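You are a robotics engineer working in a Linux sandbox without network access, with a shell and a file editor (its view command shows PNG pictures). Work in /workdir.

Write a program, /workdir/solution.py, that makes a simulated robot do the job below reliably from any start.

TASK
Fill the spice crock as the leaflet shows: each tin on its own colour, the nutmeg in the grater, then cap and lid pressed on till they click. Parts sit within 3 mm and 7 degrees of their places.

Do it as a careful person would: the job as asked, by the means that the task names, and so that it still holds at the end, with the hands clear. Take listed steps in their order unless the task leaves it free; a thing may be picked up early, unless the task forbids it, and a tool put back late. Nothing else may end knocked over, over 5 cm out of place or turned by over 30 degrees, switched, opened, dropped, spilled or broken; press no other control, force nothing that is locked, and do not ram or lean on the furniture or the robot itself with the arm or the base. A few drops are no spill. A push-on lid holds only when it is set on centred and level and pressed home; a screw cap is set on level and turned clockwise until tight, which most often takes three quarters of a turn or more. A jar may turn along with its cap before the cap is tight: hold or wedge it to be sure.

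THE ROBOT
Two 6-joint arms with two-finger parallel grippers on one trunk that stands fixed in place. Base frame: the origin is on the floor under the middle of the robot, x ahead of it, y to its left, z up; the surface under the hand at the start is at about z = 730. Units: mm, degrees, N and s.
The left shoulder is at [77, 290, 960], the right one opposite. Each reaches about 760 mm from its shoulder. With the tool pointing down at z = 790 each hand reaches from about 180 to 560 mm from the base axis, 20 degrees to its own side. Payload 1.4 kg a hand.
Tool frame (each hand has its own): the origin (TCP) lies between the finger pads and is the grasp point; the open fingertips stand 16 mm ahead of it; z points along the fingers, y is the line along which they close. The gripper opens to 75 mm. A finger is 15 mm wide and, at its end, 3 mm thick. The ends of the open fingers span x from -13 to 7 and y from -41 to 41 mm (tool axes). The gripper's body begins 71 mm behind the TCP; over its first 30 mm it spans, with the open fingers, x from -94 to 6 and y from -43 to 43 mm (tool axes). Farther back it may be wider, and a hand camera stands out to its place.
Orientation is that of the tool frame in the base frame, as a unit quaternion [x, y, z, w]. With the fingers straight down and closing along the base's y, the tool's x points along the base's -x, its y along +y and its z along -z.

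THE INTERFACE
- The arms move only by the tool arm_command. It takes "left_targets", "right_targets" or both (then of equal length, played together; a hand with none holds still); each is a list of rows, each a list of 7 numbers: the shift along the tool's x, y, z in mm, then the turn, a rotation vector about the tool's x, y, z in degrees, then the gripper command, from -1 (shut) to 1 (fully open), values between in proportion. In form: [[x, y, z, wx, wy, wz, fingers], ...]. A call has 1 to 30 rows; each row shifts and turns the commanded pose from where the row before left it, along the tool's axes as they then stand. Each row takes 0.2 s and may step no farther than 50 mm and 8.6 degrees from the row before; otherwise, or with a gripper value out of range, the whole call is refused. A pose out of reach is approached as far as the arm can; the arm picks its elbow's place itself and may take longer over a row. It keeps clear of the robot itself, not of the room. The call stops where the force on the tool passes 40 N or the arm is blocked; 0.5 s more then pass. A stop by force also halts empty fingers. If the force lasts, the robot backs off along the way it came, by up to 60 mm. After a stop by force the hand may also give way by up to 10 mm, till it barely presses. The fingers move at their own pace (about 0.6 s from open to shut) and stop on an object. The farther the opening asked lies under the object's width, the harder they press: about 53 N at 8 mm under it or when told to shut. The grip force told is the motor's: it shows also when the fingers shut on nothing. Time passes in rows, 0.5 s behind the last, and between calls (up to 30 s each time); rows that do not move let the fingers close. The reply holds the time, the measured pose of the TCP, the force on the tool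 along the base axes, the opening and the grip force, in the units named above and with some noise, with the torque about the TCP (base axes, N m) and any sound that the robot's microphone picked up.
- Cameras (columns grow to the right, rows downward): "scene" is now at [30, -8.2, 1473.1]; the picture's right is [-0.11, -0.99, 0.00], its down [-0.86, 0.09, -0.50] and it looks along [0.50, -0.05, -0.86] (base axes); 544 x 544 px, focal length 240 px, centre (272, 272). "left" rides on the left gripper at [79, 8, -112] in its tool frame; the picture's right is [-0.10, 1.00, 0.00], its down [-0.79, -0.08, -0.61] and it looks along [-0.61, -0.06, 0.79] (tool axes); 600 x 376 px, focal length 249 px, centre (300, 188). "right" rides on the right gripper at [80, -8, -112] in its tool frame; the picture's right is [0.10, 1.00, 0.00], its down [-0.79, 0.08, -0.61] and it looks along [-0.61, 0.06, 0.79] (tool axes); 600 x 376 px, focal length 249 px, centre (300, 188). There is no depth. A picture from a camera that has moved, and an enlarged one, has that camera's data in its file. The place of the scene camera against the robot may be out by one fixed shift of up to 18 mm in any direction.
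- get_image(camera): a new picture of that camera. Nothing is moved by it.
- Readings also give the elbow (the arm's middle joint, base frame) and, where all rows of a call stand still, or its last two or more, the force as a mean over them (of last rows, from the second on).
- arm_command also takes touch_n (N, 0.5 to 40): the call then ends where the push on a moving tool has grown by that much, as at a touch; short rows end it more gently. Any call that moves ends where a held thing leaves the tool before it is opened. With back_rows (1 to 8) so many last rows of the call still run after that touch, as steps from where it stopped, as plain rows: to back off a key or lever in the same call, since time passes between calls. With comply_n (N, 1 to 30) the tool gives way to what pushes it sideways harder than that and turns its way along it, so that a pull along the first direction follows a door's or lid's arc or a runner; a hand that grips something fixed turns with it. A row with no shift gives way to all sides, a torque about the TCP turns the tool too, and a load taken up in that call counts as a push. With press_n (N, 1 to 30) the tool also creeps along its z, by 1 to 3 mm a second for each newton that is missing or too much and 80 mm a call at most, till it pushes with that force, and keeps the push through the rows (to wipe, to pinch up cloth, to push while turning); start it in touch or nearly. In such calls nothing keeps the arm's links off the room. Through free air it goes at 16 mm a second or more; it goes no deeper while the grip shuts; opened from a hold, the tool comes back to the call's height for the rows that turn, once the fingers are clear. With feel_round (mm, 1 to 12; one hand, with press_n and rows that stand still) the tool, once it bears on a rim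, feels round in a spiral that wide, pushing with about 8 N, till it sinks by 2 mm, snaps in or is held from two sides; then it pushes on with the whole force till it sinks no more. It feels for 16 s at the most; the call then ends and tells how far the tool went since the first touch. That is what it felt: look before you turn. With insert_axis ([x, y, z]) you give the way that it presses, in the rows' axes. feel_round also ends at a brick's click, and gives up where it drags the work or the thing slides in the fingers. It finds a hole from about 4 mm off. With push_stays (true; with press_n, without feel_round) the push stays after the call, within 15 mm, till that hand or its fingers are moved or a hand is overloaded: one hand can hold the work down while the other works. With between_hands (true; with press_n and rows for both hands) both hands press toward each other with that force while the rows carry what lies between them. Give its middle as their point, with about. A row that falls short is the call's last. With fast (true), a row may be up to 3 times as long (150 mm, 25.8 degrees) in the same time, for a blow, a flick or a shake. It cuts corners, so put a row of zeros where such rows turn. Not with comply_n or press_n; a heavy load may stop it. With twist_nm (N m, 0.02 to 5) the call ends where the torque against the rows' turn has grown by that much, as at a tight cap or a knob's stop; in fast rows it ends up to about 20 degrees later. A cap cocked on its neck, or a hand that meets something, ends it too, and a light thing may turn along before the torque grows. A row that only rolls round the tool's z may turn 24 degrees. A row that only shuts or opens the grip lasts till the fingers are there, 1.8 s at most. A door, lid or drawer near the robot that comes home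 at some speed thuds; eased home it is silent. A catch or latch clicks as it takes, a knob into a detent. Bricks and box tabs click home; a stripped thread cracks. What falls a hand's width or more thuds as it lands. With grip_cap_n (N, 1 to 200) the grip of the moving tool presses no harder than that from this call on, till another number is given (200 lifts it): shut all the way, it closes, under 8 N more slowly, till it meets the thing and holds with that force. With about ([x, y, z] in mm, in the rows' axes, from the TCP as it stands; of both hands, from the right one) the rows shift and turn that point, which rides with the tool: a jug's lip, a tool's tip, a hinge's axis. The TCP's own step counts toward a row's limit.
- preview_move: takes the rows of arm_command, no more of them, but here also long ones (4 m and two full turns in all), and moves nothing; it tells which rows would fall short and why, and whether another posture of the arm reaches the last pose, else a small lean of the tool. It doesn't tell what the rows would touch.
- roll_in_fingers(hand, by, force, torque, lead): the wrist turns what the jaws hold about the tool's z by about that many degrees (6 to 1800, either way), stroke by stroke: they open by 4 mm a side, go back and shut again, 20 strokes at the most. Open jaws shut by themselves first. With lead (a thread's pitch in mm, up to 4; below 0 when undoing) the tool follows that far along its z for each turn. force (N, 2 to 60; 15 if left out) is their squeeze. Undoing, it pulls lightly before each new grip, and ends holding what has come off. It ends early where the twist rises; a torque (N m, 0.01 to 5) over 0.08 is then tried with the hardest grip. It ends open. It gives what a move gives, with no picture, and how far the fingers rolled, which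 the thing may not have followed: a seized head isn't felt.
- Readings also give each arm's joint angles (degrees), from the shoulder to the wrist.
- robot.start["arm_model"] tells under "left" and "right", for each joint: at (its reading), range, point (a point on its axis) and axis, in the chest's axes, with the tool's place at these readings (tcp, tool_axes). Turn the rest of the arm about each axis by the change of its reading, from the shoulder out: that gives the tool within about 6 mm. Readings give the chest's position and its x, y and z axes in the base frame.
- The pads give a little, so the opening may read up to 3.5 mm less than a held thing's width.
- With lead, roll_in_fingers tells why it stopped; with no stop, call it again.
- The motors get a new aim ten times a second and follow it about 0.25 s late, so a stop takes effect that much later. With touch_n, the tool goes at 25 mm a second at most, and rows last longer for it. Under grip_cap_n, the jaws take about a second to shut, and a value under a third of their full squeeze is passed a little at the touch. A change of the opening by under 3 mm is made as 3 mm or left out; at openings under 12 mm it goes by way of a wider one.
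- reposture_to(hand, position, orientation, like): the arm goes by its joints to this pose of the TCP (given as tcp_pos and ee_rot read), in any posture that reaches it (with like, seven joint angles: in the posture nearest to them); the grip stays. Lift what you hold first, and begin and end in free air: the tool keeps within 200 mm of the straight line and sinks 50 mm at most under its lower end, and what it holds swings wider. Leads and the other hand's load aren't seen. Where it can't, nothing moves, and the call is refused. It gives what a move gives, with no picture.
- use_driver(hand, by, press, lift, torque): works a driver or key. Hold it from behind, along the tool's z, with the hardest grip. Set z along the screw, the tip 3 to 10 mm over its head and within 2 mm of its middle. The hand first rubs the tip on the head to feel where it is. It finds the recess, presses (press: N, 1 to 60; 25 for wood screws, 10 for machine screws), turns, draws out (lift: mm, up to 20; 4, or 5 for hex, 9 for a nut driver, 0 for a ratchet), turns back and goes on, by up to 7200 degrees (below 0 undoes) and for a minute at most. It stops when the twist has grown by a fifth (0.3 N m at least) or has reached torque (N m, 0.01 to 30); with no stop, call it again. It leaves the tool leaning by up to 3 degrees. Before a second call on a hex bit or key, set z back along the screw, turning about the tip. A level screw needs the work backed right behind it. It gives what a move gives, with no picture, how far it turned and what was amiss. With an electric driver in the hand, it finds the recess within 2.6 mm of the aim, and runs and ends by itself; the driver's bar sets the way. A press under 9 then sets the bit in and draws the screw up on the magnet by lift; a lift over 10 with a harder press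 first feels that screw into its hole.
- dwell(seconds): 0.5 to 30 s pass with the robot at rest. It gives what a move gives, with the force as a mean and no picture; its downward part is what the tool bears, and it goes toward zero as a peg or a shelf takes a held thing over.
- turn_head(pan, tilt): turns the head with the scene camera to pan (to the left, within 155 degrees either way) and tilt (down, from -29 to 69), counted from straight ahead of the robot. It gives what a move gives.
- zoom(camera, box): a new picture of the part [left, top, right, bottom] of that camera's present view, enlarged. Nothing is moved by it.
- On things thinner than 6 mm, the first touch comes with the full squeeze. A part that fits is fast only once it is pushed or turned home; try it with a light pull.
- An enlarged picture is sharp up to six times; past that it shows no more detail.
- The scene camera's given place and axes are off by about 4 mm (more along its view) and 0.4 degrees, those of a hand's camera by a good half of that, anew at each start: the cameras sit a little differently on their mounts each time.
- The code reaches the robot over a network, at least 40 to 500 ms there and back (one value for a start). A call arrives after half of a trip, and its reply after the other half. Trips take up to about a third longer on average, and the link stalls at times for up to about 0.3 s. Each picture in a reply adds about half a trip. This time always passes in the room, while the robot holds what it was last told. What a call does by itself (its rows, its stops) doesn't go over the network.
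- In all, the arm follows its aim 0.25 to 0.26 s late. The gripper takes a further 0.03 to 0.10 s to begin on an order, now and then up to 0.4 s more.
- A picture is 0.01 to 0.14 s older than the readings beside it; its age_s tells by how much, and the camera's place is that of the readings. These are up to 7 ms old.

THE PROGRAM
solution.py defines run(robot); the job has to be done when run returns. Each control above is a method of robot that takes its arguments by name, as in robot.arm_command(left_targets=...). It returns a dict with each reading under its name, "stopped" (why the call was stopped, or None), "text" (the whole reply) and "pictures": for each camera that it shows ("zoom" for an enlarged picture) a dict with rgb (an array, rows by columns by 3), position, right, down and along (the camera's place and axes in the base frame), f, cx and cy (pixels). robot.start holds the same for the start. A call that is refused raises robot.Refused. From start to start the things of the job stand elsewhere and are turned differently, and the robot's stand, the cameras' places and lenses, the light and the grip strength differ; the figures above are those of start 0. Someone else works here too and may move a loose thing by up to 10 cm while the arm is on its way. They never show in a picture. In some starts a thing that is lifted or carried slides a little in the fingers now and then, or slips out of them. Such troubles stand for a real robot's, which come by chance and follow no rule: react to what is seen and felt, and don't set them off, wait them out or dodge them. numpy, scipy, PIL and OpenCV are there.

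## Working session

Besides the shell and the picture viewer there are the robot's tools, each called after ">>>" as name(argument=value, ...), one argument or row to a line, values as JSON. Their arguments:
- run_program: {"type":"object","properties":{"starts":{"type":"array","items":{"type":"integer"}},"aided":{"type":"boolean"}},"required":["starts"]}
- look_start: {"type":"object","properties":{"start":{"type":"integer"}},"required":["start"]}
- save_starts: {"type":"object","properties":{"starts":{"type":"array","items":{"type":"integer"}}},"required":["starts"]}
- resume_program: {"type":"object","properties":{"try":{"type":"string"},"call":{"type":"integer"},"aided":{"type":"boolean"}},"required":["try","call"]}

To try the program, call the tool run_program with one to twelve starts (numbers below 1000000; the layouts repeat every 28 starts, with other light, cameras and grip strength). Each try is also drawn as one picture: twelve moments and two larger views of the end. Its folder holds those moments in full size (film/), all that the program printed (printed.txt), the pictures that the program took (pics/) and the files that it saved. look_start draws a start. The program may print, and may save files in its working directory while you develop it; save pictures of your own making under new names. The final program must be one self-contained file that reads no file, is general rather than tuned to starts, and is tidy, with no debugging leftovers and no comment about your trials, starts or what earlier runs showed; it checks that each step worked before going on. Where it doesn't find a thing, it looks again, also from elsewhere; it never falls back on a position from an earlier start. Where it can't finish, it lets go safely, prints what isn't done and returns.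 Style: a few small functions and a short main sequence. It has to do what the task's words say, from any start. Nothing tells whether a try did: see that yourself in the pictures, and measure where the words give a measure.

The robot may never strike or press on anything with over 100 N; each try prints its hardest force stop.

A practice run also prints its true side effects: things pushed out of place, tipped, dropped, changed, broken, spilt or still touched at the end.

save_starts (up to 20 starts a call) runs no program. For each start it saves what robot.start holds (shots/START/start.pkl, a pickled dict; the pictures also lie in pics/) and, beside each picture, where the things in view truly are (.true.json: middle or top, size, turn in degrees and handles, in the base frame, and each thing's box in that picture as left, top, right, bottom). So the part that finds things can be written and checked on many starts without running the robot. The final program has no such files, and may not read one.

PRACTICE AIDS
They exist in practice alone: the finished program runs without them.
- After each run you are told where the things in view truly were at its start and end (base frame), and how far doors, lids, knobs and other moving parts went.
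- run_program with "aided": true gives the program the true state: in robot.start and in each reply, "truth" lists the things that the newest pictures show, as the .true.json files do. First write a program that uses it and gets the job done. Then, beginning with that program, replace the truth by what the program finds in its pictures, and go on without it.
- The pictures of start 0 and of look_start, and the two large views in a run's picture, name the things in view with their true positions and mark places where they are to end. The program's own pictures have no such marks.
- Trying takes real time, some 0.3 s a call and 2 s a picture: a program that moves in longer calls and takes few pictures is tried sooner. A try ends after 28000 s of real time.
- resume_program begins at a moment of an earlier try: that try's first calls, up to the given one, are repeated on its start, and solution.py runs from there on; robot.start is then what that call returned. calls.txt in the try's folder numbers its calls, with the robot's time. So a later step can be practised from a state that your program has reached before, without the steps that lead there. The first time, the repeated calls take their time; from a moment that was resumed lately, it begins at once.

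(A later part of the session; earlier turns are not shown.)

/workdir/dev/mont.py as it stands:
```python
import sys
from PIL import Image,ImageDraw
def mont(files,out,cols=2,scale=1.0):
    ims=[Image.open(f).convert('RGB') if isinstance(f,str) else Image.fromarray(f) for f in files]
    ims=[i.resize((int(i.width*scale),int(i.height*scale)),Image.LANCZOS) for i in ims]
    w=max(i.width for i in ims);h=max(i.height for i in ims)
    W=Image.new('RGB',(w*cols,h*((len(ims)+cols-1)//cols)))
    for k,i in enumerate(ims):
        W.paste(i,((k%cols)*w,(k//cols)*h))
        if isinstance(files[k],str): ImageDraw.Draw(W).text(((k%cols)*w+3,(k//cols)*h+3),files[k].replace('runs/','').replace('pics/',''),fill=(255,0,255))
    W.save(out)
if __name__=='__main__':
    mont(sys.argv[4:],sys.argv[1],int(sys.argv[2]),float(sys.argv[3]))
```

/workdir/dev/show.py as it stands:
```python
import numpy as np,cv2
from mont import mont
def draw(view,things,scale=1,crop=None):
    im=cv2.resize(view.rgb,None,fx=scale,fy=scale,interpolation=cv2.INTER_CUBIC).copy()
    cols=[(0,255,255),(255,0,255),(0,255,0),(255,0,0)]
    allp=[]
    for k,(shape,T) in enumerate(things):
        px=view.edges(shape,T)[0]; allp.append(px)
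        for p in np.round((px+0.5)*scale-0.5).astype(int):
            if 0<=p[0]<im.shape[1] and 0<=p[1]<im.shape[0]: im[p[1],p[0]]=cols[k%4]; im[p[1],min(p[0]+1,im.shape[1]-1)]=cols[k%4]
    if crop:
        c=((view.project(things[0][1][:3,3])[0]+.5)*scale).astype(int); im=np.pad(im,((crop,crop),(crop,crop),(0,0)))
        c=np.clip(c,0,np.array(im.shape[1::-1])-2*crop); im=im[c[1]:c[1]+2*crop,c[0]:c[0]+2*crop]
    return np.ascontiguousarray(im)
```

View /workdir/start0/pics/000_scene.png

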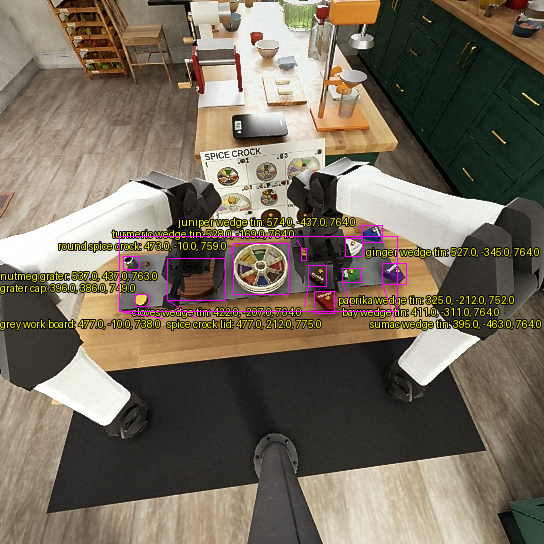

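```bash
cd /workdir; ls runs; cat dev/t_survey.py dev/replay.py dev/t_dbg.py; cat runs/013_start1/texts.txt | head -60; cat dev/truth.py
```

```text
002_start1
004_start0
005_start0
006_start1
006_start14
006_start15
006_start2
006_start4
006_start5
007_start0
008_start0
009_start0
009_start2
010_start0
011_start0
012_start0
012_start1
012_start14
012_start2
013_start0
013_start1
013_start14
013_start2
014_start14
015_start14
016_start14
017_start31
017_start32
017_start33
017_start34
017_start35
017_start36
017_start37
017_start38
017_start39
017_start40
017_start41
017_start43
import sys,pickle,time,glob; sys.path.insert(0,'/workdir/dev')
import prog
from prog import *
from show import *
import truth
np.set_printoptions(precision=1,suppress=True,linewidth=200)
class FakeHead:
    def __init__(s,pics): s.pics=list(pics[:5]); s.mid=pics[3]
    def look(s,*a):
        p=s.pics.pop(0) if s.pics else s.mid; return View(p,camera_pose(p))
def cases():
    for f in sorted(glob.glob('/workdir/runs/*/head.pkl')):
        n=int(f.split('start')[1].split('/')[0]); yield f.split('/')[-2],n%28,(lambda f=f:pickle.load(open(f,'rb'))['pics'])
    for f in sorted(glob.glob('/workdir/runs/*/views.pkl')):
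        if int(f.split('/')[-2][:3])<12: continue
        n=int(f.split('start')[1].split('/')[0]); yield f.split('/')[-2],n%28,(lambda f=f:[v['pic'] for v in pickle.load(open(f,'rb'))['views'][:5]])
def centre(name,T):
    c=KINDS[name].shape.corners; return apply(T,(c.min(0)+c.max(0))/2)
def true_place(scene,tr,n): return np.array(tr[n]['centre'])+scene.crock[:3,3]-np.r_[tr['crock']['centre'][:2],742]
def report(scene,tr,names):
    out=[]
    for n in names:
        if n not in scene.loose: out.append(n+' MISSING'); continue
        if n not in tr: out.append(f'({n} {scene.loose[n][:2,3].round()})'); continue
        T=scene.loose[n]; e=centre(n,T)-true_place(scene,tr,n); dt=tilt_of(T)-tr[n]['tilt']*(n!='nutmeg')
        dy=(np.degrees(np.arctan2(T[1,0],T[0,0]))-tr[n]['yaw']+180)%360-180 if n in TINS and tr[n]['tilt']<45 else 0
        if norm(e)>9 or abs(dt)>6 or abs(dy)>6: out.append(f'{n} {e} dt{dt:.0f}/{tr[n]["tilt"]} dy{dy:.0f}')
    return out
def one(case):
    name,layout,pics=next(c for c in cases() if c[0]==case)
    head=FakeHead(pics()); t=time.time(); sc=Scene(); scores={}
    find_board(head,sc)
    sure=survey(head,sc,list(KINDS))
    pickle.dump((sc.board,sc.crock,sc.bays,sc.loose),open(f'/tmp/scene_{name}.pkl','wb'))
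    return f'{name} L{layout} {time.time()-t:.0f}s {"" if [(sc.bays[n]-sc.bays["bay"])%360 for n in TINS]==[45,0,315,270,225,180,135,90] else sc.bays} {report(sc,truth.load(layout),KINDS)} '+' '.join(f'{n[:3]}{v:.2f}' for n,v in sure.items() if v<.5)
if __name__=='__main__':
    from multiprocessing import Pool
    names=[c[0] for c in cases() if len(sys.argv)<2 or any(a in c[0] for a in sys.argv[1:])]
    with Pool(2) as p:
        for r in p.imap(one,names): print(r,flush=True)
import sys,pickle,time,glob; sys.path.insert(0,'/workdir/dev')
import prog
from prog import *
from show import *
np.set_printoptions(precision=1,suppress=True,linewidth=200)
def load(run):
    return pickle.load(open(f'/workdir/runs/{run}/views.pkl','rb'))
def view(d,k):
    r=d['views'][k]; return View(r['pic'],r['camera'],[(Shape(*s),T) for s,T in r['screens']])
def ang(T): return f'{T[:3,3]} tilt{tilt_of(T):.1f} yaw{np.degrees(np.arctan2(T[1,0],T[0,0])):.1f}'
import sys; sys.path.insert(0,'/workdir/dev')
from t_survey import *
def dbg(case,n):
    name,layout,pics=next(c for c in cases() if case in c[0]); pics=pics(); tr=truth.load(layout)
    board,crock,bays,loose=pickle.load(open(f'/tmp/scene_{name}.pkl','rb'))
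    sc=Scene(board,crock,bays,{k:T for k,T in loose.items() if list(COLOURS).index(k)<list(COLOURS).index(n)},[])
    tiles=[Tile(View(p,camera_pose(p)),sc) for p in pics[2:5]]
    for t in tiles:
        t.leave_out(sc.solids())
    T=loose[n]; tile=min(tiles,key=lambda t:norm(t.view.project(T[:3,3])[0]-272))
    im=draw(tile.view,[(KINDS[n].shape,T)]); im[~tile.free]//=2
    return [draw(tile.view,[(KINDS[n].shape,T)],3,200)]
if __name__=='__main__':
    ims=[]
    for a in sys.argv[1:]: ims+=dbg(*a.split(':'))
    mont(ims,'/tmp/m.png',4,.8)
time: 63.5
left_tcp_pos: [372.2, 458.1, 753.9]
left_ee_rot: [0.013, 0.934, -0.004, 0.357]
left_force: [-0.1, 0.0, 0.9]
left_mean force: [-0.81, -0.06, 1.5]
left_wrist_torque: [-0.04, -0.02, -0.03]
left_width: 30.0
left_grip_force: 59.6
left_joint angles: [-34.4, 26.2, 0.0, 143.3, -25.5, 67.1, -28.5]
left_elbow: [172.9, 377.0, 1197.0]
right_tcp_pos: [158.7, -540.3, 987.5]
right_ee_rot: [0.218, 0.976, -0.012, 0.003]
right_force: [0.6, -1.8, -0.6]
right_mean force: [0.66, -1.3, 0.01]
right_wrist_torque: [-0.04, -0.02, -0.05]
right_width: 60.0
right_grip_force: 0.0
right_joint angles: [-61.5, 3.6, 0.0, 99.1, 76.1, 90.6, -36.3]
right_elbow: [77.0, -332.0, 1223.0]
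left joints allow a turn about the tool's z of: [90.0, -150.0]
chest position: [0.2, 0.0, 959.8]
chest axes: [[1.0, 0.0, 0.0], [0.0, 1.0, 0.0], [0.0, 0.0, 1.0]]
head pan, tilt: [0.0, 58.0]

time: 79.9
left_tcp_pos: [379.4, 159.0, 776.7]
left_ee_rot: [0.721, 0.576, 0.278, -0.268]
left_force: [-3.5, 2.1, 5.9]
left_mean force: [-2.39, 1.48, 3.15]
left_wrist_torque: [-0.06, -0.04, 0.04]
left_width: 30.0
left_grip_force: 59.8
left_joint angles: [44.2, 62.4, 0.0, 79.7, 69.2, 124.7, -48.5]
left_elbow: [242.1, 123.0, 1082.0]
right_tcp_pos: [158.6, -540.3, 987.7]
right_ee_rot: [0.218, 0.976, -0.012, 0.003]
right_force: [0.4, -1.3, -0.2]
right_mean force: [0.47, -0.57, -0.09]
right_wrist_torque: [-0.01, 0.0, -0.02]
right_width: 60.0
right_grip_force: 0.0
right_joint angles: [-61.5, 3.5, 0.0, 99.1, 76.1, 90.6, -36.3]
right_elbow: [77.0, -332.0, 1223.0]
left joints allow a turn about the tool's z of: [70.0, -170.0]
chest position: [0.1, 0.0, 959.8]
chest axes: [[1.0, 0.0, 0.0001], [0.0, 1.0, 0.0], [-0.0001, 0.0, 1.0]]
head pan, tilt: [0.0, 58.0]

time: 134.0
left_tcp_pos: [160.4, 577.5, 995.4]
left_ee_rot: [-0.259, 0.966, -0.008, -0.013]
left_force: [0.0, -0.2, 0.3]
left_mean force: [0.33, 0.86, 0.06]
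left_wrist_torque: [0.01, 0.0, 0.02]
left_width: 41.0
left_grip_force: 0.1
left_joint angles: [-64.9, 14.4, 0.0, 85.2, 82.2, 90.5, -34.8]
left_elbow: [96.1, 377.0, 1216.0]
right_tcp_pos: [535.9, -18.5, 795.1]
right_ee_rot: [-0.428, 0.856, 0.107, 0.268]
import numpy as np,json,glob,pickle
NAMES={'nutmeg grater':'grater','whole nutmeg':'nutmeg','grater cap':'cap','spice crock lid':'lid','round spice crock':'crock','grey work board':'board','spice crock leaflet':'leaflet'}
def short(n): return NAMES.get(n,n.split()[0] if 'wedge tin' in n else n)
def load(s):
    out={}
    for f in glob.glob(f'/workdir/shots/{s}/pics/*.true.json'):
        j=json.load(open(f)); j=j if isinstance(j,list) else j.get('things',j)
        for t in j: out[short(t['name'])]=t
    return out
```

```bash
cd /workdir; grep -v "^ *\(approach\|reach\|shift\) ->" runs/013_start1/log.txt | cut -c1-220 | head -150
```

```text
v0 crock 0.60 [528.4 -33.4 753.7] tilt0.3 yaw-0.5 moved [ 48.4 116.6  11.7   0.2   0.1  -0.5]
v1 crock 0.74 [527.8 -33.6 753. ] tilt0.3 yaw-0.6 moved [-0.6 -0.2 -0.7 -0.2 -0.4 -0.1]
v0 board 0.69 [531.5 -33.6 751.5] tilt0.0 yaw-0.6 moved [ 3.7  0.  -1.5  0.  -0.   7.4]
v0 board 0.68 [530.5 -33.6 753. ] tilt0.0 yaw-0.6 moved [ 0.1 -0.1 -0.   0.   0.   0. ]
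[9] survey 
  found lid ('[530.6 187.  754.5]', 'tilt1.0 yaw0.0')
  found turmeric ('[ 578.3 -192.9  753.2]', 'tilt0.5 yaw169.5')
  found bay ('[ 477.3 -372.8  753.1]', 'tilt0.2 yaw149.3')
  found paprika ('[ 376.  -317.9  741.1]', 'tilt0.4 yaw84.2')
  found juniper ('[ 588.3 -499.3  753.1]', 'tilt0.1 yaw-16.6')
  found sumac ('[ 429.8 -482.   753.1]', 'tilt0.3 yaw-173.7')
  found mace ('[ 576.1 -285.   753.4]', 'tilt0.7 yaw134.5')
  found ginger ('[ 575.4 -370.1  754.1]', 'tilt1.7 yaw-150.7')
  found cloves ('[ 477.2 -257.5  753.3]', 'tilt0.5 yaw107.0')
  found cap ('[492.2 430.2 753.4]', 'tilt1.2 yaw0.8')
  found grater ('[405.8 435.3 759.2]', 'tilt94.2 yaw-0.4')
  found nutmeg ('[631.5 397.4 752.9]', 'tilt0.0 yaw0.4')
[9] calibrate right
  v5 fingers 0.45 [497.1 -43.8 893.6] tilt166.0 yaw-149.6 moved [ 2.   4.6 -1.7  0.1  0.1 -0. ]
  v6 crock 0.68 [540.4 -18.6 745.6] tilt2.7 yaw4.7 moved [12.6 15.  -7.4 -2.1 -1.5  5.3]
calibrate -> offset [-11.5 -16.3   7.5] twist [-1.2  0.2  5.7] mount [ 3.5 -2.8 -2.6]
[40] calibrate left
  v7 fingers 0.42 [480.   -6.7 896.5] tilt164.8 yaw143.8 moved [-5.2  3.8  5.3 -0.1  0.   0. ]
  v8 crock 0.70 [534.7 -18.3 744.3] tilt0.9 yaw-0.5 moved [ 6.9 15.3 -8.7 -0.5  1.   0.1]
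calibrate -> offset [ -9.5 -16.5   7.9] twist [-1.  -0.5  0.4] mount [-4.9 -0.   6.8]
plan -> grater left lean -48 pick q[ 36  63 131 105 -29  31] s216 put [367.3 148.  741. ] q[-45  26  65   6  38  43] s435 final False
[52] pick left grater call 17
  v9 grater 0.56 [401.1 437.9 754.8] tilt90.2 yaw61.8 moved [-4.7  2.7 -4.5  0.4  3.9  3.5]
  v10 grater 0.58 [400.5 438.6 754. ] tilt90.1 yaw81.1 moved [-0.6  0.7 -0.7  0.1  0.2  0.1]
  set_fingers -> 0 w 30.0 grip 59.6
  v11 grater 0.62 [390.1 444.4 779.4] tilt89.8 yaw96.1 moved [ 2.8  0.4 -2.3  0.2  0.6 -0.3]
[65] set_down left grater call 26
  v12 grater 0.58 [360.8 146.5 764.3] tilt5.5 yaw79.7 moved [ 3.   2.9 -0.6  3.7 -4.3  1. ]
  aim err [-6.6 -1.5 23.3  3.2 -4.5  0. ]
  CMD 31 {'press_n': 3} stopped: None {} F [-3.5, 2.1, 5.9] w 30.0 [379.4, 159.0, 776.7]
  set_fingers -> 41 w 41.0 grip 0.1
plan -> grater right lean 32 pick q[56 33 57 56 -1 -6] s454 put [527.8 -33.6 759.6] q[ 30  38  62  56   6 -18] s442 final True
[94] pick right grater call 35
  v13 grater 0.55 [370.4 157.5 742.6] tilt1.1 yaw78.3 moved [-1.3  5.   1.6 -0.6  0.9 -0.5]
  v14 grater 0.52 [365.9 156.7 745.6] tilt0.7 yaw80.8 moved [-4.4 -0.8  3.1  0.3 -0.2  2.5]
  set_fingers -> 0 w 29.9 grip 60.3
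  v15 grater 0.57 [367.4 159.3 767.3] tilt1.3 yaw77.5 moved [-0.1  2.2 -2.8 -0.6  0.3 -3.4]
[112] insert right grater call 47
  aim err [-2.4 -3.4 21.7 -0.4  0.3 -0. ]
  v16 grater 0.51 [529.6 -33.4 794.5] tilt1.0 yaw67.1 moved [-0.7 -1.   0.6 -0.2  0.1 -0.2]
  v16 crock 0.59 [527.  -27.2 754. ] tilt0.3 yaw-0.3 moved [-0.8  6.4  1.   0.3  0.4  0.3]
  aim err [ 2.5 -6.  -1.4 -0.8 -1.  -0. ]
  aim err [ 2.5 -6.  -1.4 -0.8 -1.  -0. ]
  v17 grater 0.48 [527.4 -26.4 797.1] tilt0.5 yaw67.9 moved [ 0.1  0.4 -0.2 -0.1  0.2  0.8]
  v17 crock 0.60 [527.  -27.1 753.5] tilt0.3 yaw-0.3 moved [ 0.   0.  -0.4  0.  -0.  -0. ]
  aim err [0.4 1.  1.6 0.  0.3 0. ]
  aim err [ 0.4  0.8 13.6  0.   0.3  0. ]
  CMD 55 {'press_n': 6} stopped: None {} F [-5.4, -4.1, 6.5] w 29.9 [534.4, -17.2, 811.6]
  CMD 56 {'press_n': 6, 'feel_round': 4} stopped: stopped in row 12 (right hand): it sank and bears again, or is held from two sides; the commanded pose is now the measured one {'the right tool went since the first touch
  lower -> True grater [ 1.5 -1.2 -0.5  1.1 -0.2 68. ]
  set_fingers -> 41 w 40.9 grip 0.0
plan -> nutmeg left lean 38 pick q[11 30 57 64 -1 -1] s454 put [527.6 -33.6 800. ] q[-32  39  62  60  -9  11] s442 final True
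[143] pick left nutmeg call 60
  v19 nutmeg 0.88 [632.6 398.7 748.6] tilt0.5 yaw1.9 moved [ 1.1  1.3 -4.3  0.5 -0.   1.5]
  v20 nutmeg 0.82 [631.7 401.1 749.5] tilt0.5 yaw-0.4 moved [-0.9  2.4  0.9 -0.4  0.5 -2.4]
  set_fingers -> 0 w 18.7 grip 16.9
  v21 nutmeg 0.91 [628.5 401.2 774.3] tilt0.6 yaw0.6 moved [-0.5 -0.9 -2.  -0.2 -0.4  0.9]
[159] insert left nutmeg call 71
  aim err [ 1.1  2.7 20.9  0.1  0.6  0. ]
  v22 nutmeg 0.95 [526.2 -39.  814.3] tilt0.8 yaw-55.9 moved [ 0.2 -0.2 -0.1  0.1  0.1  0.5]
  v22 crock 0.52 [528.8 -35.2 752.7] tilt0.7 yaw-0.5 moved [ 1.  -1.6 -0.3 -0.5 -0.3  0.1]
  aim err [-2.  -4.4  1.6 -0.1  0.1 -0. ]
  aim err [-2.  -4.4  1.6 -0.1  0.1 -0. ]
  v23 nutmeg 0.95 [528.  -34.2 812.6] tilt0.5 yaw-55.4 moved [-0.   0.1  0.   0.   0.   0.3]
  v23 crock 0.51 [528.7 -35.3 752.6] tilt0.6 yaw-0.3 moved [-0.1 -0.2 -0.1  0.1  0.   0.2]
  aim err [-0.2  0.8  0.  -0.   0.2 -0. ]
  aim err [-0.6  1.1 13.  -0.   0.2 -0. ]
  lower -> True nutmeg [  1.6   0.2  37.7   0.5  -0.9 -55.4]
  set_fingers -> 30 w 29.7 grip 0.0
plan -> cap left lean 32 pick q[ 22  49  91  69 -17  29] s363 put [527.6 -33.6 791. ] q[-33  34  53  50  -1   1] s463 final True
v25 crock 0.57 [529.2 -33.  753.2] tilt0.2 yaw-0.4 moved [ 1.4  0.5  0.2  0.1  0.2 18.2]
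v26 crock 0.71 [527.8 -33.4 753.3] tilt0.2 yaw-0.6 moved [-1.4 -0.3  0.1 -0.2 -0.2 -0.3]
v25 board 0.69 [531.6 -33.4 751.2] tilt0.0 yaw-0.6 moved [ 3.8 -0.1 -2.1  0.  -0.   7.4]
v25 board 0.68 [530.3 -33.6 753.3] tilt0.0 yaw-0.6 moved [ 0.1 -0.3 -0.   0.   0.   0. ]
[183] pick left cap call 84
  v27 cap 0.76 [491.5 430.4 749. ] tilt1.0 yaw1.4 moved [-0.7  0.2 -4.4  0.   0.9  0.5]
  v28 cap 0.70 [490.4 432.  749.5] tilt1.1 yaw1.2 moved [-1.2  1.6  0.5  0.   0.3 -0.2]
  set_fingers -> 0 w 36.7 grip 59.8
  v29 cap 0.69 [491.7 433.1 776.4] tilt1.6 yaw1.0 moved [ 0.2  1.6 -0.8  0.4 -0.3  0.2]
[197] insert left cap call 93
  aim err [-4.2  2.8 15.3  0.6  0.5  0. ]
  v30 cap 0.73 [527.5 -36.8 813.3] tilt0.6 yaw-21.7 moved [-0.4  0.3  0.1  0.1  0.3  1.2]
  v30 crock 0.55 [528.8 -34.6 752.8] tilt0.6 yaw-0.3 moved [ 1.  -1.2 -0.5 -0.1 -0.3  0.3]
  aim err [-0.7 -2.3  2.5 -0.5  0.6 -0. ]
  aim err [-0.9 -2.3  9.5 -0.5  0.6 -0. ]
  CMD 99 {'press_n': 6} stopped: None {} F [-4.5, 2.5, 7.3] w 36.7 [533.9, -15.2, 801.0]
  CMD 100 {'press_n': 28} stopped: None {'heard': 'snap'} F [-11.4, 7.5, 27.5] w 36.6 [543.3, -21.2, 793.7]
  lower -> True cap [ 11.1  -7.   -8.   -0.9  -3.  -21.6]
  CMD 101 {} stopped: stopped in row 1 (left hand): the force on the tool passed its limit at 40 N (the readings are from after the stop); the commanded pose is now the measured one {'stops so far': '1, the hardest at 40
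  set_fingers -> 48 w 47.7 grip 0.0
  CMD 102 {} stopped: None {'stops so far': '1, the hardest at 40 N'} F [-1.2, 0.0, -2.9] w 47.6 [541.4, -20.2, 812.2]
plan -> turmeric right lean 26 pick q[ 12  36  56  45   8 -26] s456 put [ 364.1 -151.9  741.3] q[ 34  59  99  44 -26  73] s334 final False
CMD 104 {} stopped: None {'stops so far': '1, the hardest at 40 N'} F [1.1, 1.4, 1.0] w 47.6 [162.4, 577.6, 997.0]
[223] pick right turmeric call 104
  CMD 105 {} stopped: None {'stops so far': '1, the hardest at 40 N'} F [0.0, -0.5, 1.8] w 33.9 [581.6, -180.9, 848.9]
  v32 tin 0.80 [ 578.7 -191.6  752.5] tilt0.2 yaw169.5 moved [ 0.4  1.3 -0.7 -0.   0.7 -0. ]
  CMD 107 {} stopped: None {'stops so far': '1, the hardest at 40 N'} F [-0.7, -0.2, 2.2] w 33.9 [586.7, -178.8, 815.9]
  v33 tin 0.77 [ 578.  -188.5  752.4] tilt0.3 yaw169.8 moved [-0.7  3.1 -0.2 -0.1  0.   0.3]
  CMD 109 {} stopped: None {'stops so far': '1, the hardest at 40 N'} F [-5.8, -1.2, 1.4] w 33.9 [583.3, -175.3, 796.8]
  CMD 110 {} stopped: None {'stops so far': '1, the hardest at 40 N'} F [-6.5, -1.0, 0.8] w 33.9 [584.6, -174.9, 792.3]
  CMD 111 {'grip_cap_n': 200} stopped: None {'stops so far': '1, the hardest at 40 N'} F [1.8, 0.7, 2.4] w 13.0 [585.2, -174.5, 792.4]
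  set_fingers -> 0 w 13.0 grip 59.5
  CMD 112 {} stopped: None {'stops so far': '1, the hardest at 40 N'} F [0.3, -0.4, -3.3] w 13.0 [586.2, -174.7, 816.4]
  v34 tin 0.78 [ 579.4 -187.5  776.7] tilt0.3 yaw170.0 moved [-0.9  0.2 -0.2 -0.3  0.   0.3]
[236] set_down right turmeric call 113
  CMD 114 {} stopped: None {'stops so far': '1, the hardest at 40 N'} F [-1.4, -1.0, 1.2] w 13.0 [368.4, -130.9, 811.9]
  v35 tin 0.69 [ 359.8 -150.2  772.2] tilt0.7 yaw90.4 moved [ 0.  -0.1 -0.  -0.  -0.1  0.1]
  aim err [-4.3  1.8 30.9  0.5  0.5  0.4]
  CMD 116 {} stopped: None {'stops so far': '1, the hardest at 40 N'} F [-0.6, -0.8, 1.1] w 13.0 [375.3, -133.1, 791.4]
  CMD 117 {'press_n': 3} stopped: None {'stops so far': '1, the hardest at 40 N'} F [-1.7, 0.4, 3.5] w 13.0 [374.6, -133.8, 781.8]
  CMD 118 {} stopped: None {'stops so far': '1, the hardest at 40 N'} F [0.3, -0.5, 1.5] w 24.0 [374.9, -132.7, 781.1]
  set_fingers -> 24 w 24.0 grip 0.0
  CMD 119 {} stopped: None {'stops so far': '1, the hardest at 40 N'} F [0.3, -0.2, -2.5] w 24.0 [374.3, -133.6, 811.7]
plan -> turmeric left lean 38 pick q[-61  34  57  45  32 -55] s454 put [567.4   5.4 760.5] q[-26  34  55  57 -13  16] s458 final True
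CMD 120 {} stopped: None {'stops so far': '1, the hardest at 40 N'} F [-0.3, 1.5, -2.6] w 24.0 [160.2, -541.7, 994.1]
[256] pick left turmeric call 120
  CMD 121 {} stopped: None {'stops so far': '1, the hardest at 40 N'} F [-0.4, 0.3, 1.4] w 33.5 [359.9, -138.0, 842.6]
  v36 tin 0.81 [ 370.5 -153.8  743.4] tilt0.5 yaw89.3 moved [ 3.2  0.5  2.1  0.5 -0.  -0.7]
  CMD 123 {} stopped: None {'stops so far': '1, the hardest at 40 N'} F [-2.0, 5.2, 2.1] w 33.5 [374.6, -141.5, 802.1]
  v37 tin 0.75 [ 370.  -154.8  743.9] tilt0.7 yaw89.4 moved [-0.5 -1.   0.4  0.1  0.2  0.1]
  CMD 125 {} stopped: None {'stops so far': '1, the hardest at 40 N'} F [0.2, 0.4, 1.3] w 33.5 [371.2, -136.3, 788.5]
  CMD 126 {} stopped: None {'stops so far': '1, the hardest at 40 N'} F [0.8, -1.6, 1.4] w 33.5 [373.2, -139.5, 782.9]
  CMD 127 {'grip_cap_n': 200} stopped: None {'stops so far': '1, the hardest at 40 N'} F [-1.5, -0.1, 0.9] w 12.8 [373.5, -139.5, 782.4]
  set_fingers -> 0 w 12.8 grip 61.0
  CMD 128 {} stopped: None {'stops so far': '1, the hardest at 40 N'} F [0.1, 0.3, -3.8] w 12.8 [373.7, -140.5, 807.5]
  v38 tin 0.73 [ 369.6 -156.2  769.2] tilt0.6 yaw89.4 moved [-0.3 -0.8 -0.4 -0.1  0.2  0. ]
[271] insert left turmeric call 129
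  CMD 130 {} stopped: None {'stops so far': '1, the hardest at 40 N'} F [0.0, -0.8, 0.4] w 12.8 [572.7, 28.7, 871.3]
  aim err [ 0.5  2.8 20.4  0.6  0.2  0.5]
  CMD 131 {} stopped: None {'stops so far': '1, the hardest at 40 N'} F [2.8, -1.9, 1.4] w 12.8 [570.7, 23.3, 850.1]
  v39 tin 0.74 [564.9   0.8 812. ] tilt0.6 yaw43.7 moved [-0.2  0.2 -0.1  0.3  0.4  0. ]
  v39 crock 0.55 [540.5 -42.7 753. ] tilt0.7 yaw-0.1 moved [12.7 -9.3 -0.3 -0.3 -0.3  0.5]
  aim err [-14.4   3.9   0.8  -0.    1.   -1.2]
  aim err [-14.4   3.9   0.8  -0.    1.   -1.2]
  CMD 133 {} stopped: None {'stops so far': '1, the hardest at 40 N'} F [0.8, -0.1, 1.4] w 12.8 [583.3, 19.6, 849.1]
  v40 tin 0.68 [578.5  -2.3 810.8] tilt0.6 yaw45.2 moved [ 0.   0.   0.1 -0.1 -0.1  0. ]
  v40 crock 0.50 [540.4 -43.1 752.7] tilt0.6 yaw-0.2 moved [-0.1 -0.4 -0.4  0.   0.  -0.1]
  aim err [-0.8  1.5  0.   0.1  0.   0.5]
  aim err [-1.3  1.7 20.   0.1  0.   0.5]
  CMD 135 {} stopped: None {'stops so far': '1, the hardest at 40 N'} F [-0.6, -0.2, 1.6] w 12.8 [585.7, 18.4, 837.3]
  CMD 136 {} stopped: None {'stops so far': '1, the hardest at 40 N'} F [1.5, -1.1, 0.7] w 12.8 [585.1, 18.9, 827.9]
  CMD 137 {} stopped: None {'stops so far': '1, the hardest at 40 N'} F [2.6, -1.4, -0.2] w 12.8 [584.5, 16.4, 828.4]
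  CMD 138 {} stopped: None {'stops so far': '1, the hardest at 40 N'} F [-3.0, 1.1, -2.2] w 12.8 [585.6, 17.5, 829.1]
  CMD 139 {'press_n': 6} stopped: None {'stops so far': '1, the hardest at 40 N'} F [-1.4, 1.2, 4.5] w 12.8 [584.4, 17.3, 798.6]
  lower -> True turmeric [ 0.1  0.1 -0.6 -0.  -0.1 -0. ]
```

```bash
cd /workdir; grep -v "CMD [0-9]* {} stopped: None" runs/013_start1/log.txt | cut -c1-240 | tail -45; grep -n "first touch" runs/013_start1/texts.txt; cat dev/exp2.py | head -80
```

```text
  shift -> off [ 0.1  1.9 -0.7  0.5  0.1  0.2] F[-0.5, -0.5, 1.9]
  shift -> off [ 2.3  0.8  0.4  0.2 -0.5  0.1] F[-0.1, -0.2, 2.0]
  shift -> off [ 0.1  0.8 -1.3  0.  -0.3 -0. ] F[3.5, -2.0, 0.3]
  reach -> off [ 0.1  0.8 -1.3  0.  -0.3 -0. ] F[3.5, -2.0, 0.3]
  CMD 354 {'press_n': 6} stopped: None {'stops so far': '1, the hardest at 40 N'} F [-5.6, 3.2, 9.9] w 12.8 [546.0, 33.5, 797.5]
  lower -> True sumac [-0.5 -0.1 -1.6 -0.2 -0.1 -0.1]
  set_fingers -> 24 w 23.8 grip 0.1
  shift -> off [  1.2  -0.1 -11.3  -0.2  -0.2  -0. ] F[-0.3, 0.1, -2.6]
plan -> lid left lean 38 pick q[-13  55  91  71   6 -11] s363 put [538.6 -40.5 779.8] q[-33  39  56  54  -1   0] s456 final True
v104 crock 0.56 [539.5 -40.3 754. ] tilt0.3 yaw-1.2 moved [ 0.8  0.2  0.2 -0.2  0.  17.2]
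v105 crock 0.54 [536.4 -39.4 758.5] tilt0.9 yaw-0.6 moved [-3.1  0.9  4.5  0.8 -0.3  0.6]
v104 board 0.77 [531.7 -33.4 751. ] tilt0.0 yaw-0.6 moved [-4.7  6.  -7.5 -0.  -0.   7.4]
v104 board 0.69 [527.1 -38.9 758.5] tilt0.0 yaw-0.6 moved [ 0.5 -5.9 -0.  -0.   0.  -0. ]
[699] pick left lid call 360
  v106 lid 0.54 [535.1 189.2 746.3] tilt0.9 yaw-0.0 moved [ 4.9  1.7 -9.   1.  -0.4 -0.1]
  approach -> off [ 1.4 -1.6  0.2 -0.9 -0.4  0.6] F[-0.1, -0.8, 1.5]
  v107 lid 0.51 [534.7 189.7 746.7] tilt1.0 yaw-0.3 moved [-0.4  0.6  0.5  0.2 -0.1 -0.3]
  shift -> off [-0.4 -0.  -0.9 -0.1  0.3  0.1] F[-0.8, 0.0, 2.4]
  shift -> off [ 1.8  1.4 -1.4  0.1  0.  -0.1] F[-1.9, -1.2, 1.6]
  shift -> off [ 0.2 -0.3 -1.7  0.4  0.1 -0.2] F[3.2, -0.6, -0.3]
  reach -> off [ 0.2 -0.3 -1.7  0.4  0.1 -0.2] F[3.2, -0.6, -0.3]
  CMD 368 {'grip_cap_n': 200} stopped: None {'stops so far': '1, the hardest at 40 N'} F [0.2, 1.3, -0.2] w 30.9 [537.0, 204.4, 801.3]
  set_fingers -> 0 w 30.9 grip 60.0
  shift -> off [-3.4  0.9 -5.9  0.3  0.9 -0. ] F[0.4, 0.4, -5.7]
  v108 lid 0.52 [529.8 189.8 771.6] tilt1.2 yaw5.1 moved [ 0.5 -0.5  0.2  0.  -1.   5.4]
[719] insert left lid call 370
  aim err [ 6.   2.7 18.4 -0.4 -0.7 -0. ]
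  approach -> off [-5.4  0.7  1.1  0.1  1.  -0.2] F[-0.1, 0.3, 0.0]
  v109 lid 0.43 [530.1 -38.5 819.9] tilt1.8 yaw-34.5 moved [ 0.9  0.8 -3.6  0.6  0.8 -0.8]
  aim err [-5.7  1.6 -2.6  0.7  1.9  0. ]
  aim err [-5.7  1.6 -2.6  0.7  1.9  0. ]
  approach -> off [-0.1 -0.3 -1.5  0.5  0.3  0.1] F[0.2, -0.7, -1.0]
  v110 lid 0.43 [535.1 -39.4 820.6] tilt1.1 yaw-35.5 moved [-0.3  0.4 -0.4 -0.   0.1 -1.1]
  aim err [-0.7  0.7 -1.9  0.4  0.4  0. ]
  aim err [-1.1  0.3 20.1  0.4  0.4  0. ]
  shift -> off [-0.1  0.2 -0.1  0.2  0.1 -0.2] F[-0.4, -0.3, -0.2]
  shift -> off [ 1.2  0.3 -0.8  0.2 -0.2 -0. ] F[2.1, -1.6, 0.3]
  reach -> off [ 1.2  0.3 -0.8  0.2 -0.2 -0. ] F[2.1, -1.6, 0.3]
  CMD 378 {'press_n': 6} stopped: None {'stops so far': '1, the hardest at 40 N'} F [-2.1, 1.5, 4.7] w 30.8 [543.8, -23.8, 830.5]
  CMD 379 {'press_n': 30} stopped: None {'heard': 'snap', 'stops so far': '1, the hardest at 40 N'} F [-8.4, 5.6, 23.2] w 30.8 [561.9, -36.2, 822.8]
  lower -> True lid [ 30.9 -21.  -18.8  -2.   -7.  -34.9]
  set_fingers -> 41 w 40.8 grip 0.1
  shift -> off [-16.5  11.4 -29.1   3.9   5.7   0.3] F[0.3, -0.3, -2.2]
END ['grater', 'nutmeg', 'cap', 'turmeric', 'bay', 'ginger', 'paprika', 'cloves', 'juniper', 'mace', 'sumac', 'lid']
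END 745.2 real 1290.7268397808075 cpu 86.443686762
69:the right tool went since the first touch: [0.8, -0.3, -17.0]
import sys, pickle
sys.path.insert(0,'/workdir/dev')
from prog import *
np.set_printoptions(precision=1, suppress=True, linewidth=200)
def rows_of(start, path, g=0):
    steps=[inv(a)@b for a,b in zip([start]+path,path)]
    return [[float(v) for v in (*s[:3,3],*turn_of(s),g)] for s in steps]
def run(robot):
    r=robot.start
    print(r['text'][:900])
    T=pose(r['left_tcp_pos'],Rotation.from_quat(r['left_ee_rot']).as_rotvec(degrees=True))
    print(joints(1,T))
    for d in ((0,0,-10),(10,0,0),(0,10,0),(20,0,-60)):
        p=robot.preview_move(left_targets=rows_of(T,[pose(d)@T]))
        print(d,p['text'])
```

```bash
cd /workdir; grep -v "CMD [0-9]* {} stopped: None" runs/013_start2/log.txt | cut -c1-240 | grep -n -A42 "insert left cap\|insert right cap" | head -70; cat dev/show.py
```

```text
109:[160] insert left cap call 74
110-  aim err [-6.9  0.9 16.7  0.1  1.3  0. ]
111-  approach -> off [ 0.7 -0.3  2.  -0.8  0.2  0.6] F[-1.1, -1.2, 1.8]
112-  v26 cap 0.73 [485.1  -1.8 800.9] tilt1.0 yaw-34.0 moved [ 0.1  0.  -0.   0.1  0.3 -0.1]
113-  v26 crock 0.41 [485.3  -3.4 739. ] tilt0.1 yaw45.6 moved [ 2.1 -1.5 -3.6 -0.2 -0.3  0.4]
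114-  aim err [-0.2  1.6  3.8 -0.6  0.8  0. ]
115-  aim err [-0.2  1.6 10.8 -0.6  0.8  0. ]
116-  shift -> off [-2.1  0.5  0.8  0.2  0.3 -0.2] F[-2.4, 1.8, 1.5]
117-  shift -> off [ 1.5 -1.2  0.8  0.1 -0.6 -0.2] F[0.4, 0.4, 1.8]
118-  shift -> off [ 2.4  0.3  0.2  0.2 -0.6  0.2] F[-1.2, 1.2, 0.4]
119-  shift -> off [ 2.6  0.5  0.2 -0.2 -0.7  0.2] F[3.1, -2.5, 0.5]
120-  reach -> off [ 2.6  0.5  0.2 -0.2 -0.7  0.2] F[3.1, -2.5, 0.5]
121-  CMD 82 {'press_n': 6} stopped: None {} F [-2.5, 2.1, 8.0] w 36.9 [475.2, -6.7, 803.9]
122-  CMD 83 {'press_n': 28} stopped: None {} F [-5.9, 3.7, 19.2] w 36.9 [494.2, -18.1, 782.9]
123-  CMD 84 {'press_n': 6, 'feel_round': 4} stopped: None {'the left tool went since the first touch': [-12.3, 6.8, 0.1]} F [1.8, 0.4, 6.5] w 36.9 [480.7, -14.3, 784.6]
124-  CMD 85 {'press_n': 28} stopped: None {} F [1.0, -0.1, 15.3] w 36.9 [493.7, -20.2, 772.7]
125-  lower -> False cap [ 26.8 -17.2 -18.6   1.5 -15.3 -77.4]
126-  shift -> off [-17.6  10.3 -39.1   5.2   8.1  -1.4] F[4.1, -2.7, -1.7]
127-  aim err [  9.   -7.3 -36.   -2.9  -4.    0. ]
128-  approach -> off [-14.    6.8  -9.7   2.3   4.3  -0.2] F[0.2, -1.1, 2.1]
129-  v27 cap 0.36 [486.4   0.1 773.4] tilt1.9 yaw-35.0 moved [ 16.6  -5.6 -16.   -1.7  -2.9  -1.4]
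130-  v27 crock 0.27 [468.2   9.5 738.8] tilt1.2 yaw45.7 moved [-15.   11.4  -3.9   0.3   0.7   0.6]
131-  TROUBLE the crock is not where it was
132-[200] set_down left cap call 88
133-  v28 cap 0.29 [622.5 377.2 762. ] tilt23.9 yaw-5.4 moved [ 27.7   2.1 -10.4   1.5  -4.8  -4.3]
134-  TROUBLE the cap has moved in the fingers
135-set_fingers -> 48 w 47.9 grip 0.1
136-shift -> off [ -0.9   0.8 -10.    0.1  -0.6  -0. ] F[-2.2, -0.4, 1.5]
137-v29 crock 0.51 [457.7  16.  744.4] tilt0.7 yaw45.2 moved [-25.5  17.9   1.7   0.1   0.3  18.1]
138-v30 crock 0.67 [456.2  15.8 742.9] tilt0.4 yaw45.3 moved [-1.5 -0.3 -1.5  0.  -0.3  0.1]
139-v29 board 0.62 [483.6  -6.4 746.7] tilt0.0 yaw0.1 moved [ 27.5 -22.2   3.7   0.    0.    8.1]
140-v29 board 0.66 [485.5  -2.4 742.9] tilt0.0 yaw0.1 moved [-0.5  4.1 -0.   0.   0.  -0. ]
141-[214] survey 
142-  found lid ('[483.4 218.6 744.7]', 'tilt1.1 yaw0.2')
143-  found turmeric ('[ 534.6 -160.3  743.4]', 'tilt0.9 yaw170.2')
144-  found bay ('[ 436.5 -341.1  743.2]', 'tilt0.5 yaw149.9')
145-  found paprika ('[ 334.6 -274.3  731.6]', 'tilt1.3 yaw171.1')
146-  found juniper ('[ 574.6 -485.3  739.6]', 'tilt18.5 yaw160.5')
147-  found sumac ('[ 413.5 -477.9  741.9]', 'tilt16.6 yaw-154.4')
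148-  found mace ('[ 533.7 -252.3  743.1]', 'tilt0.3 yaw134.9')
149-  found ginger ('[ 534.1 -337.1  743.7]', 'tilt1.1 yaw-149.7')
150-  found cloves ('[ 435.  -234.   743.5]', 'tilt1.3 yaw-45.5')
151-  found cap ('[591.9 372.8 742.6]', 'tilt38.3 yaw0.6')
import numpy as np,cv2
from mont import mont
def draw(view,things,scale=1,crop=None):
    im=cv2.resize(view.rgb,None,fx=scale,fy=scale,interpolation=cv2.INTER_CUBIC).copy()
    cols=[(0,255,255),(255,0,255),(0,255,0),(255,0,0)]
    allp=[]
    for k,(shape,T) in enumerate(things):
        px=view.edges(shape,T)[0]; allp.append(px)
        for p in np.round((px+0.5)*scale-0.5).astype(int):
            if 0<=p[0]<im.shape[1] and 0<=p[1]<im.shape[0]: im[p[1],p[0]]=cols[k%4]; im[p[1],min(p[0]+1,im.shape[1]-1)]=cols[k%4]
    if crop:
        c=((view.project(things[0][1][:3,3])[0]+.5)*scale).astype(int); im=np.pad(im,((crop,crop),(crop,crop),(0,0)))
        c=np.clip(c,0,np.array(im.shape[1::-1])-2*crop); im=im[c[1]:c[1]+2*crop,c[0]:c[0]+2*crop]
    return np.ascontiguousarray(im)
```

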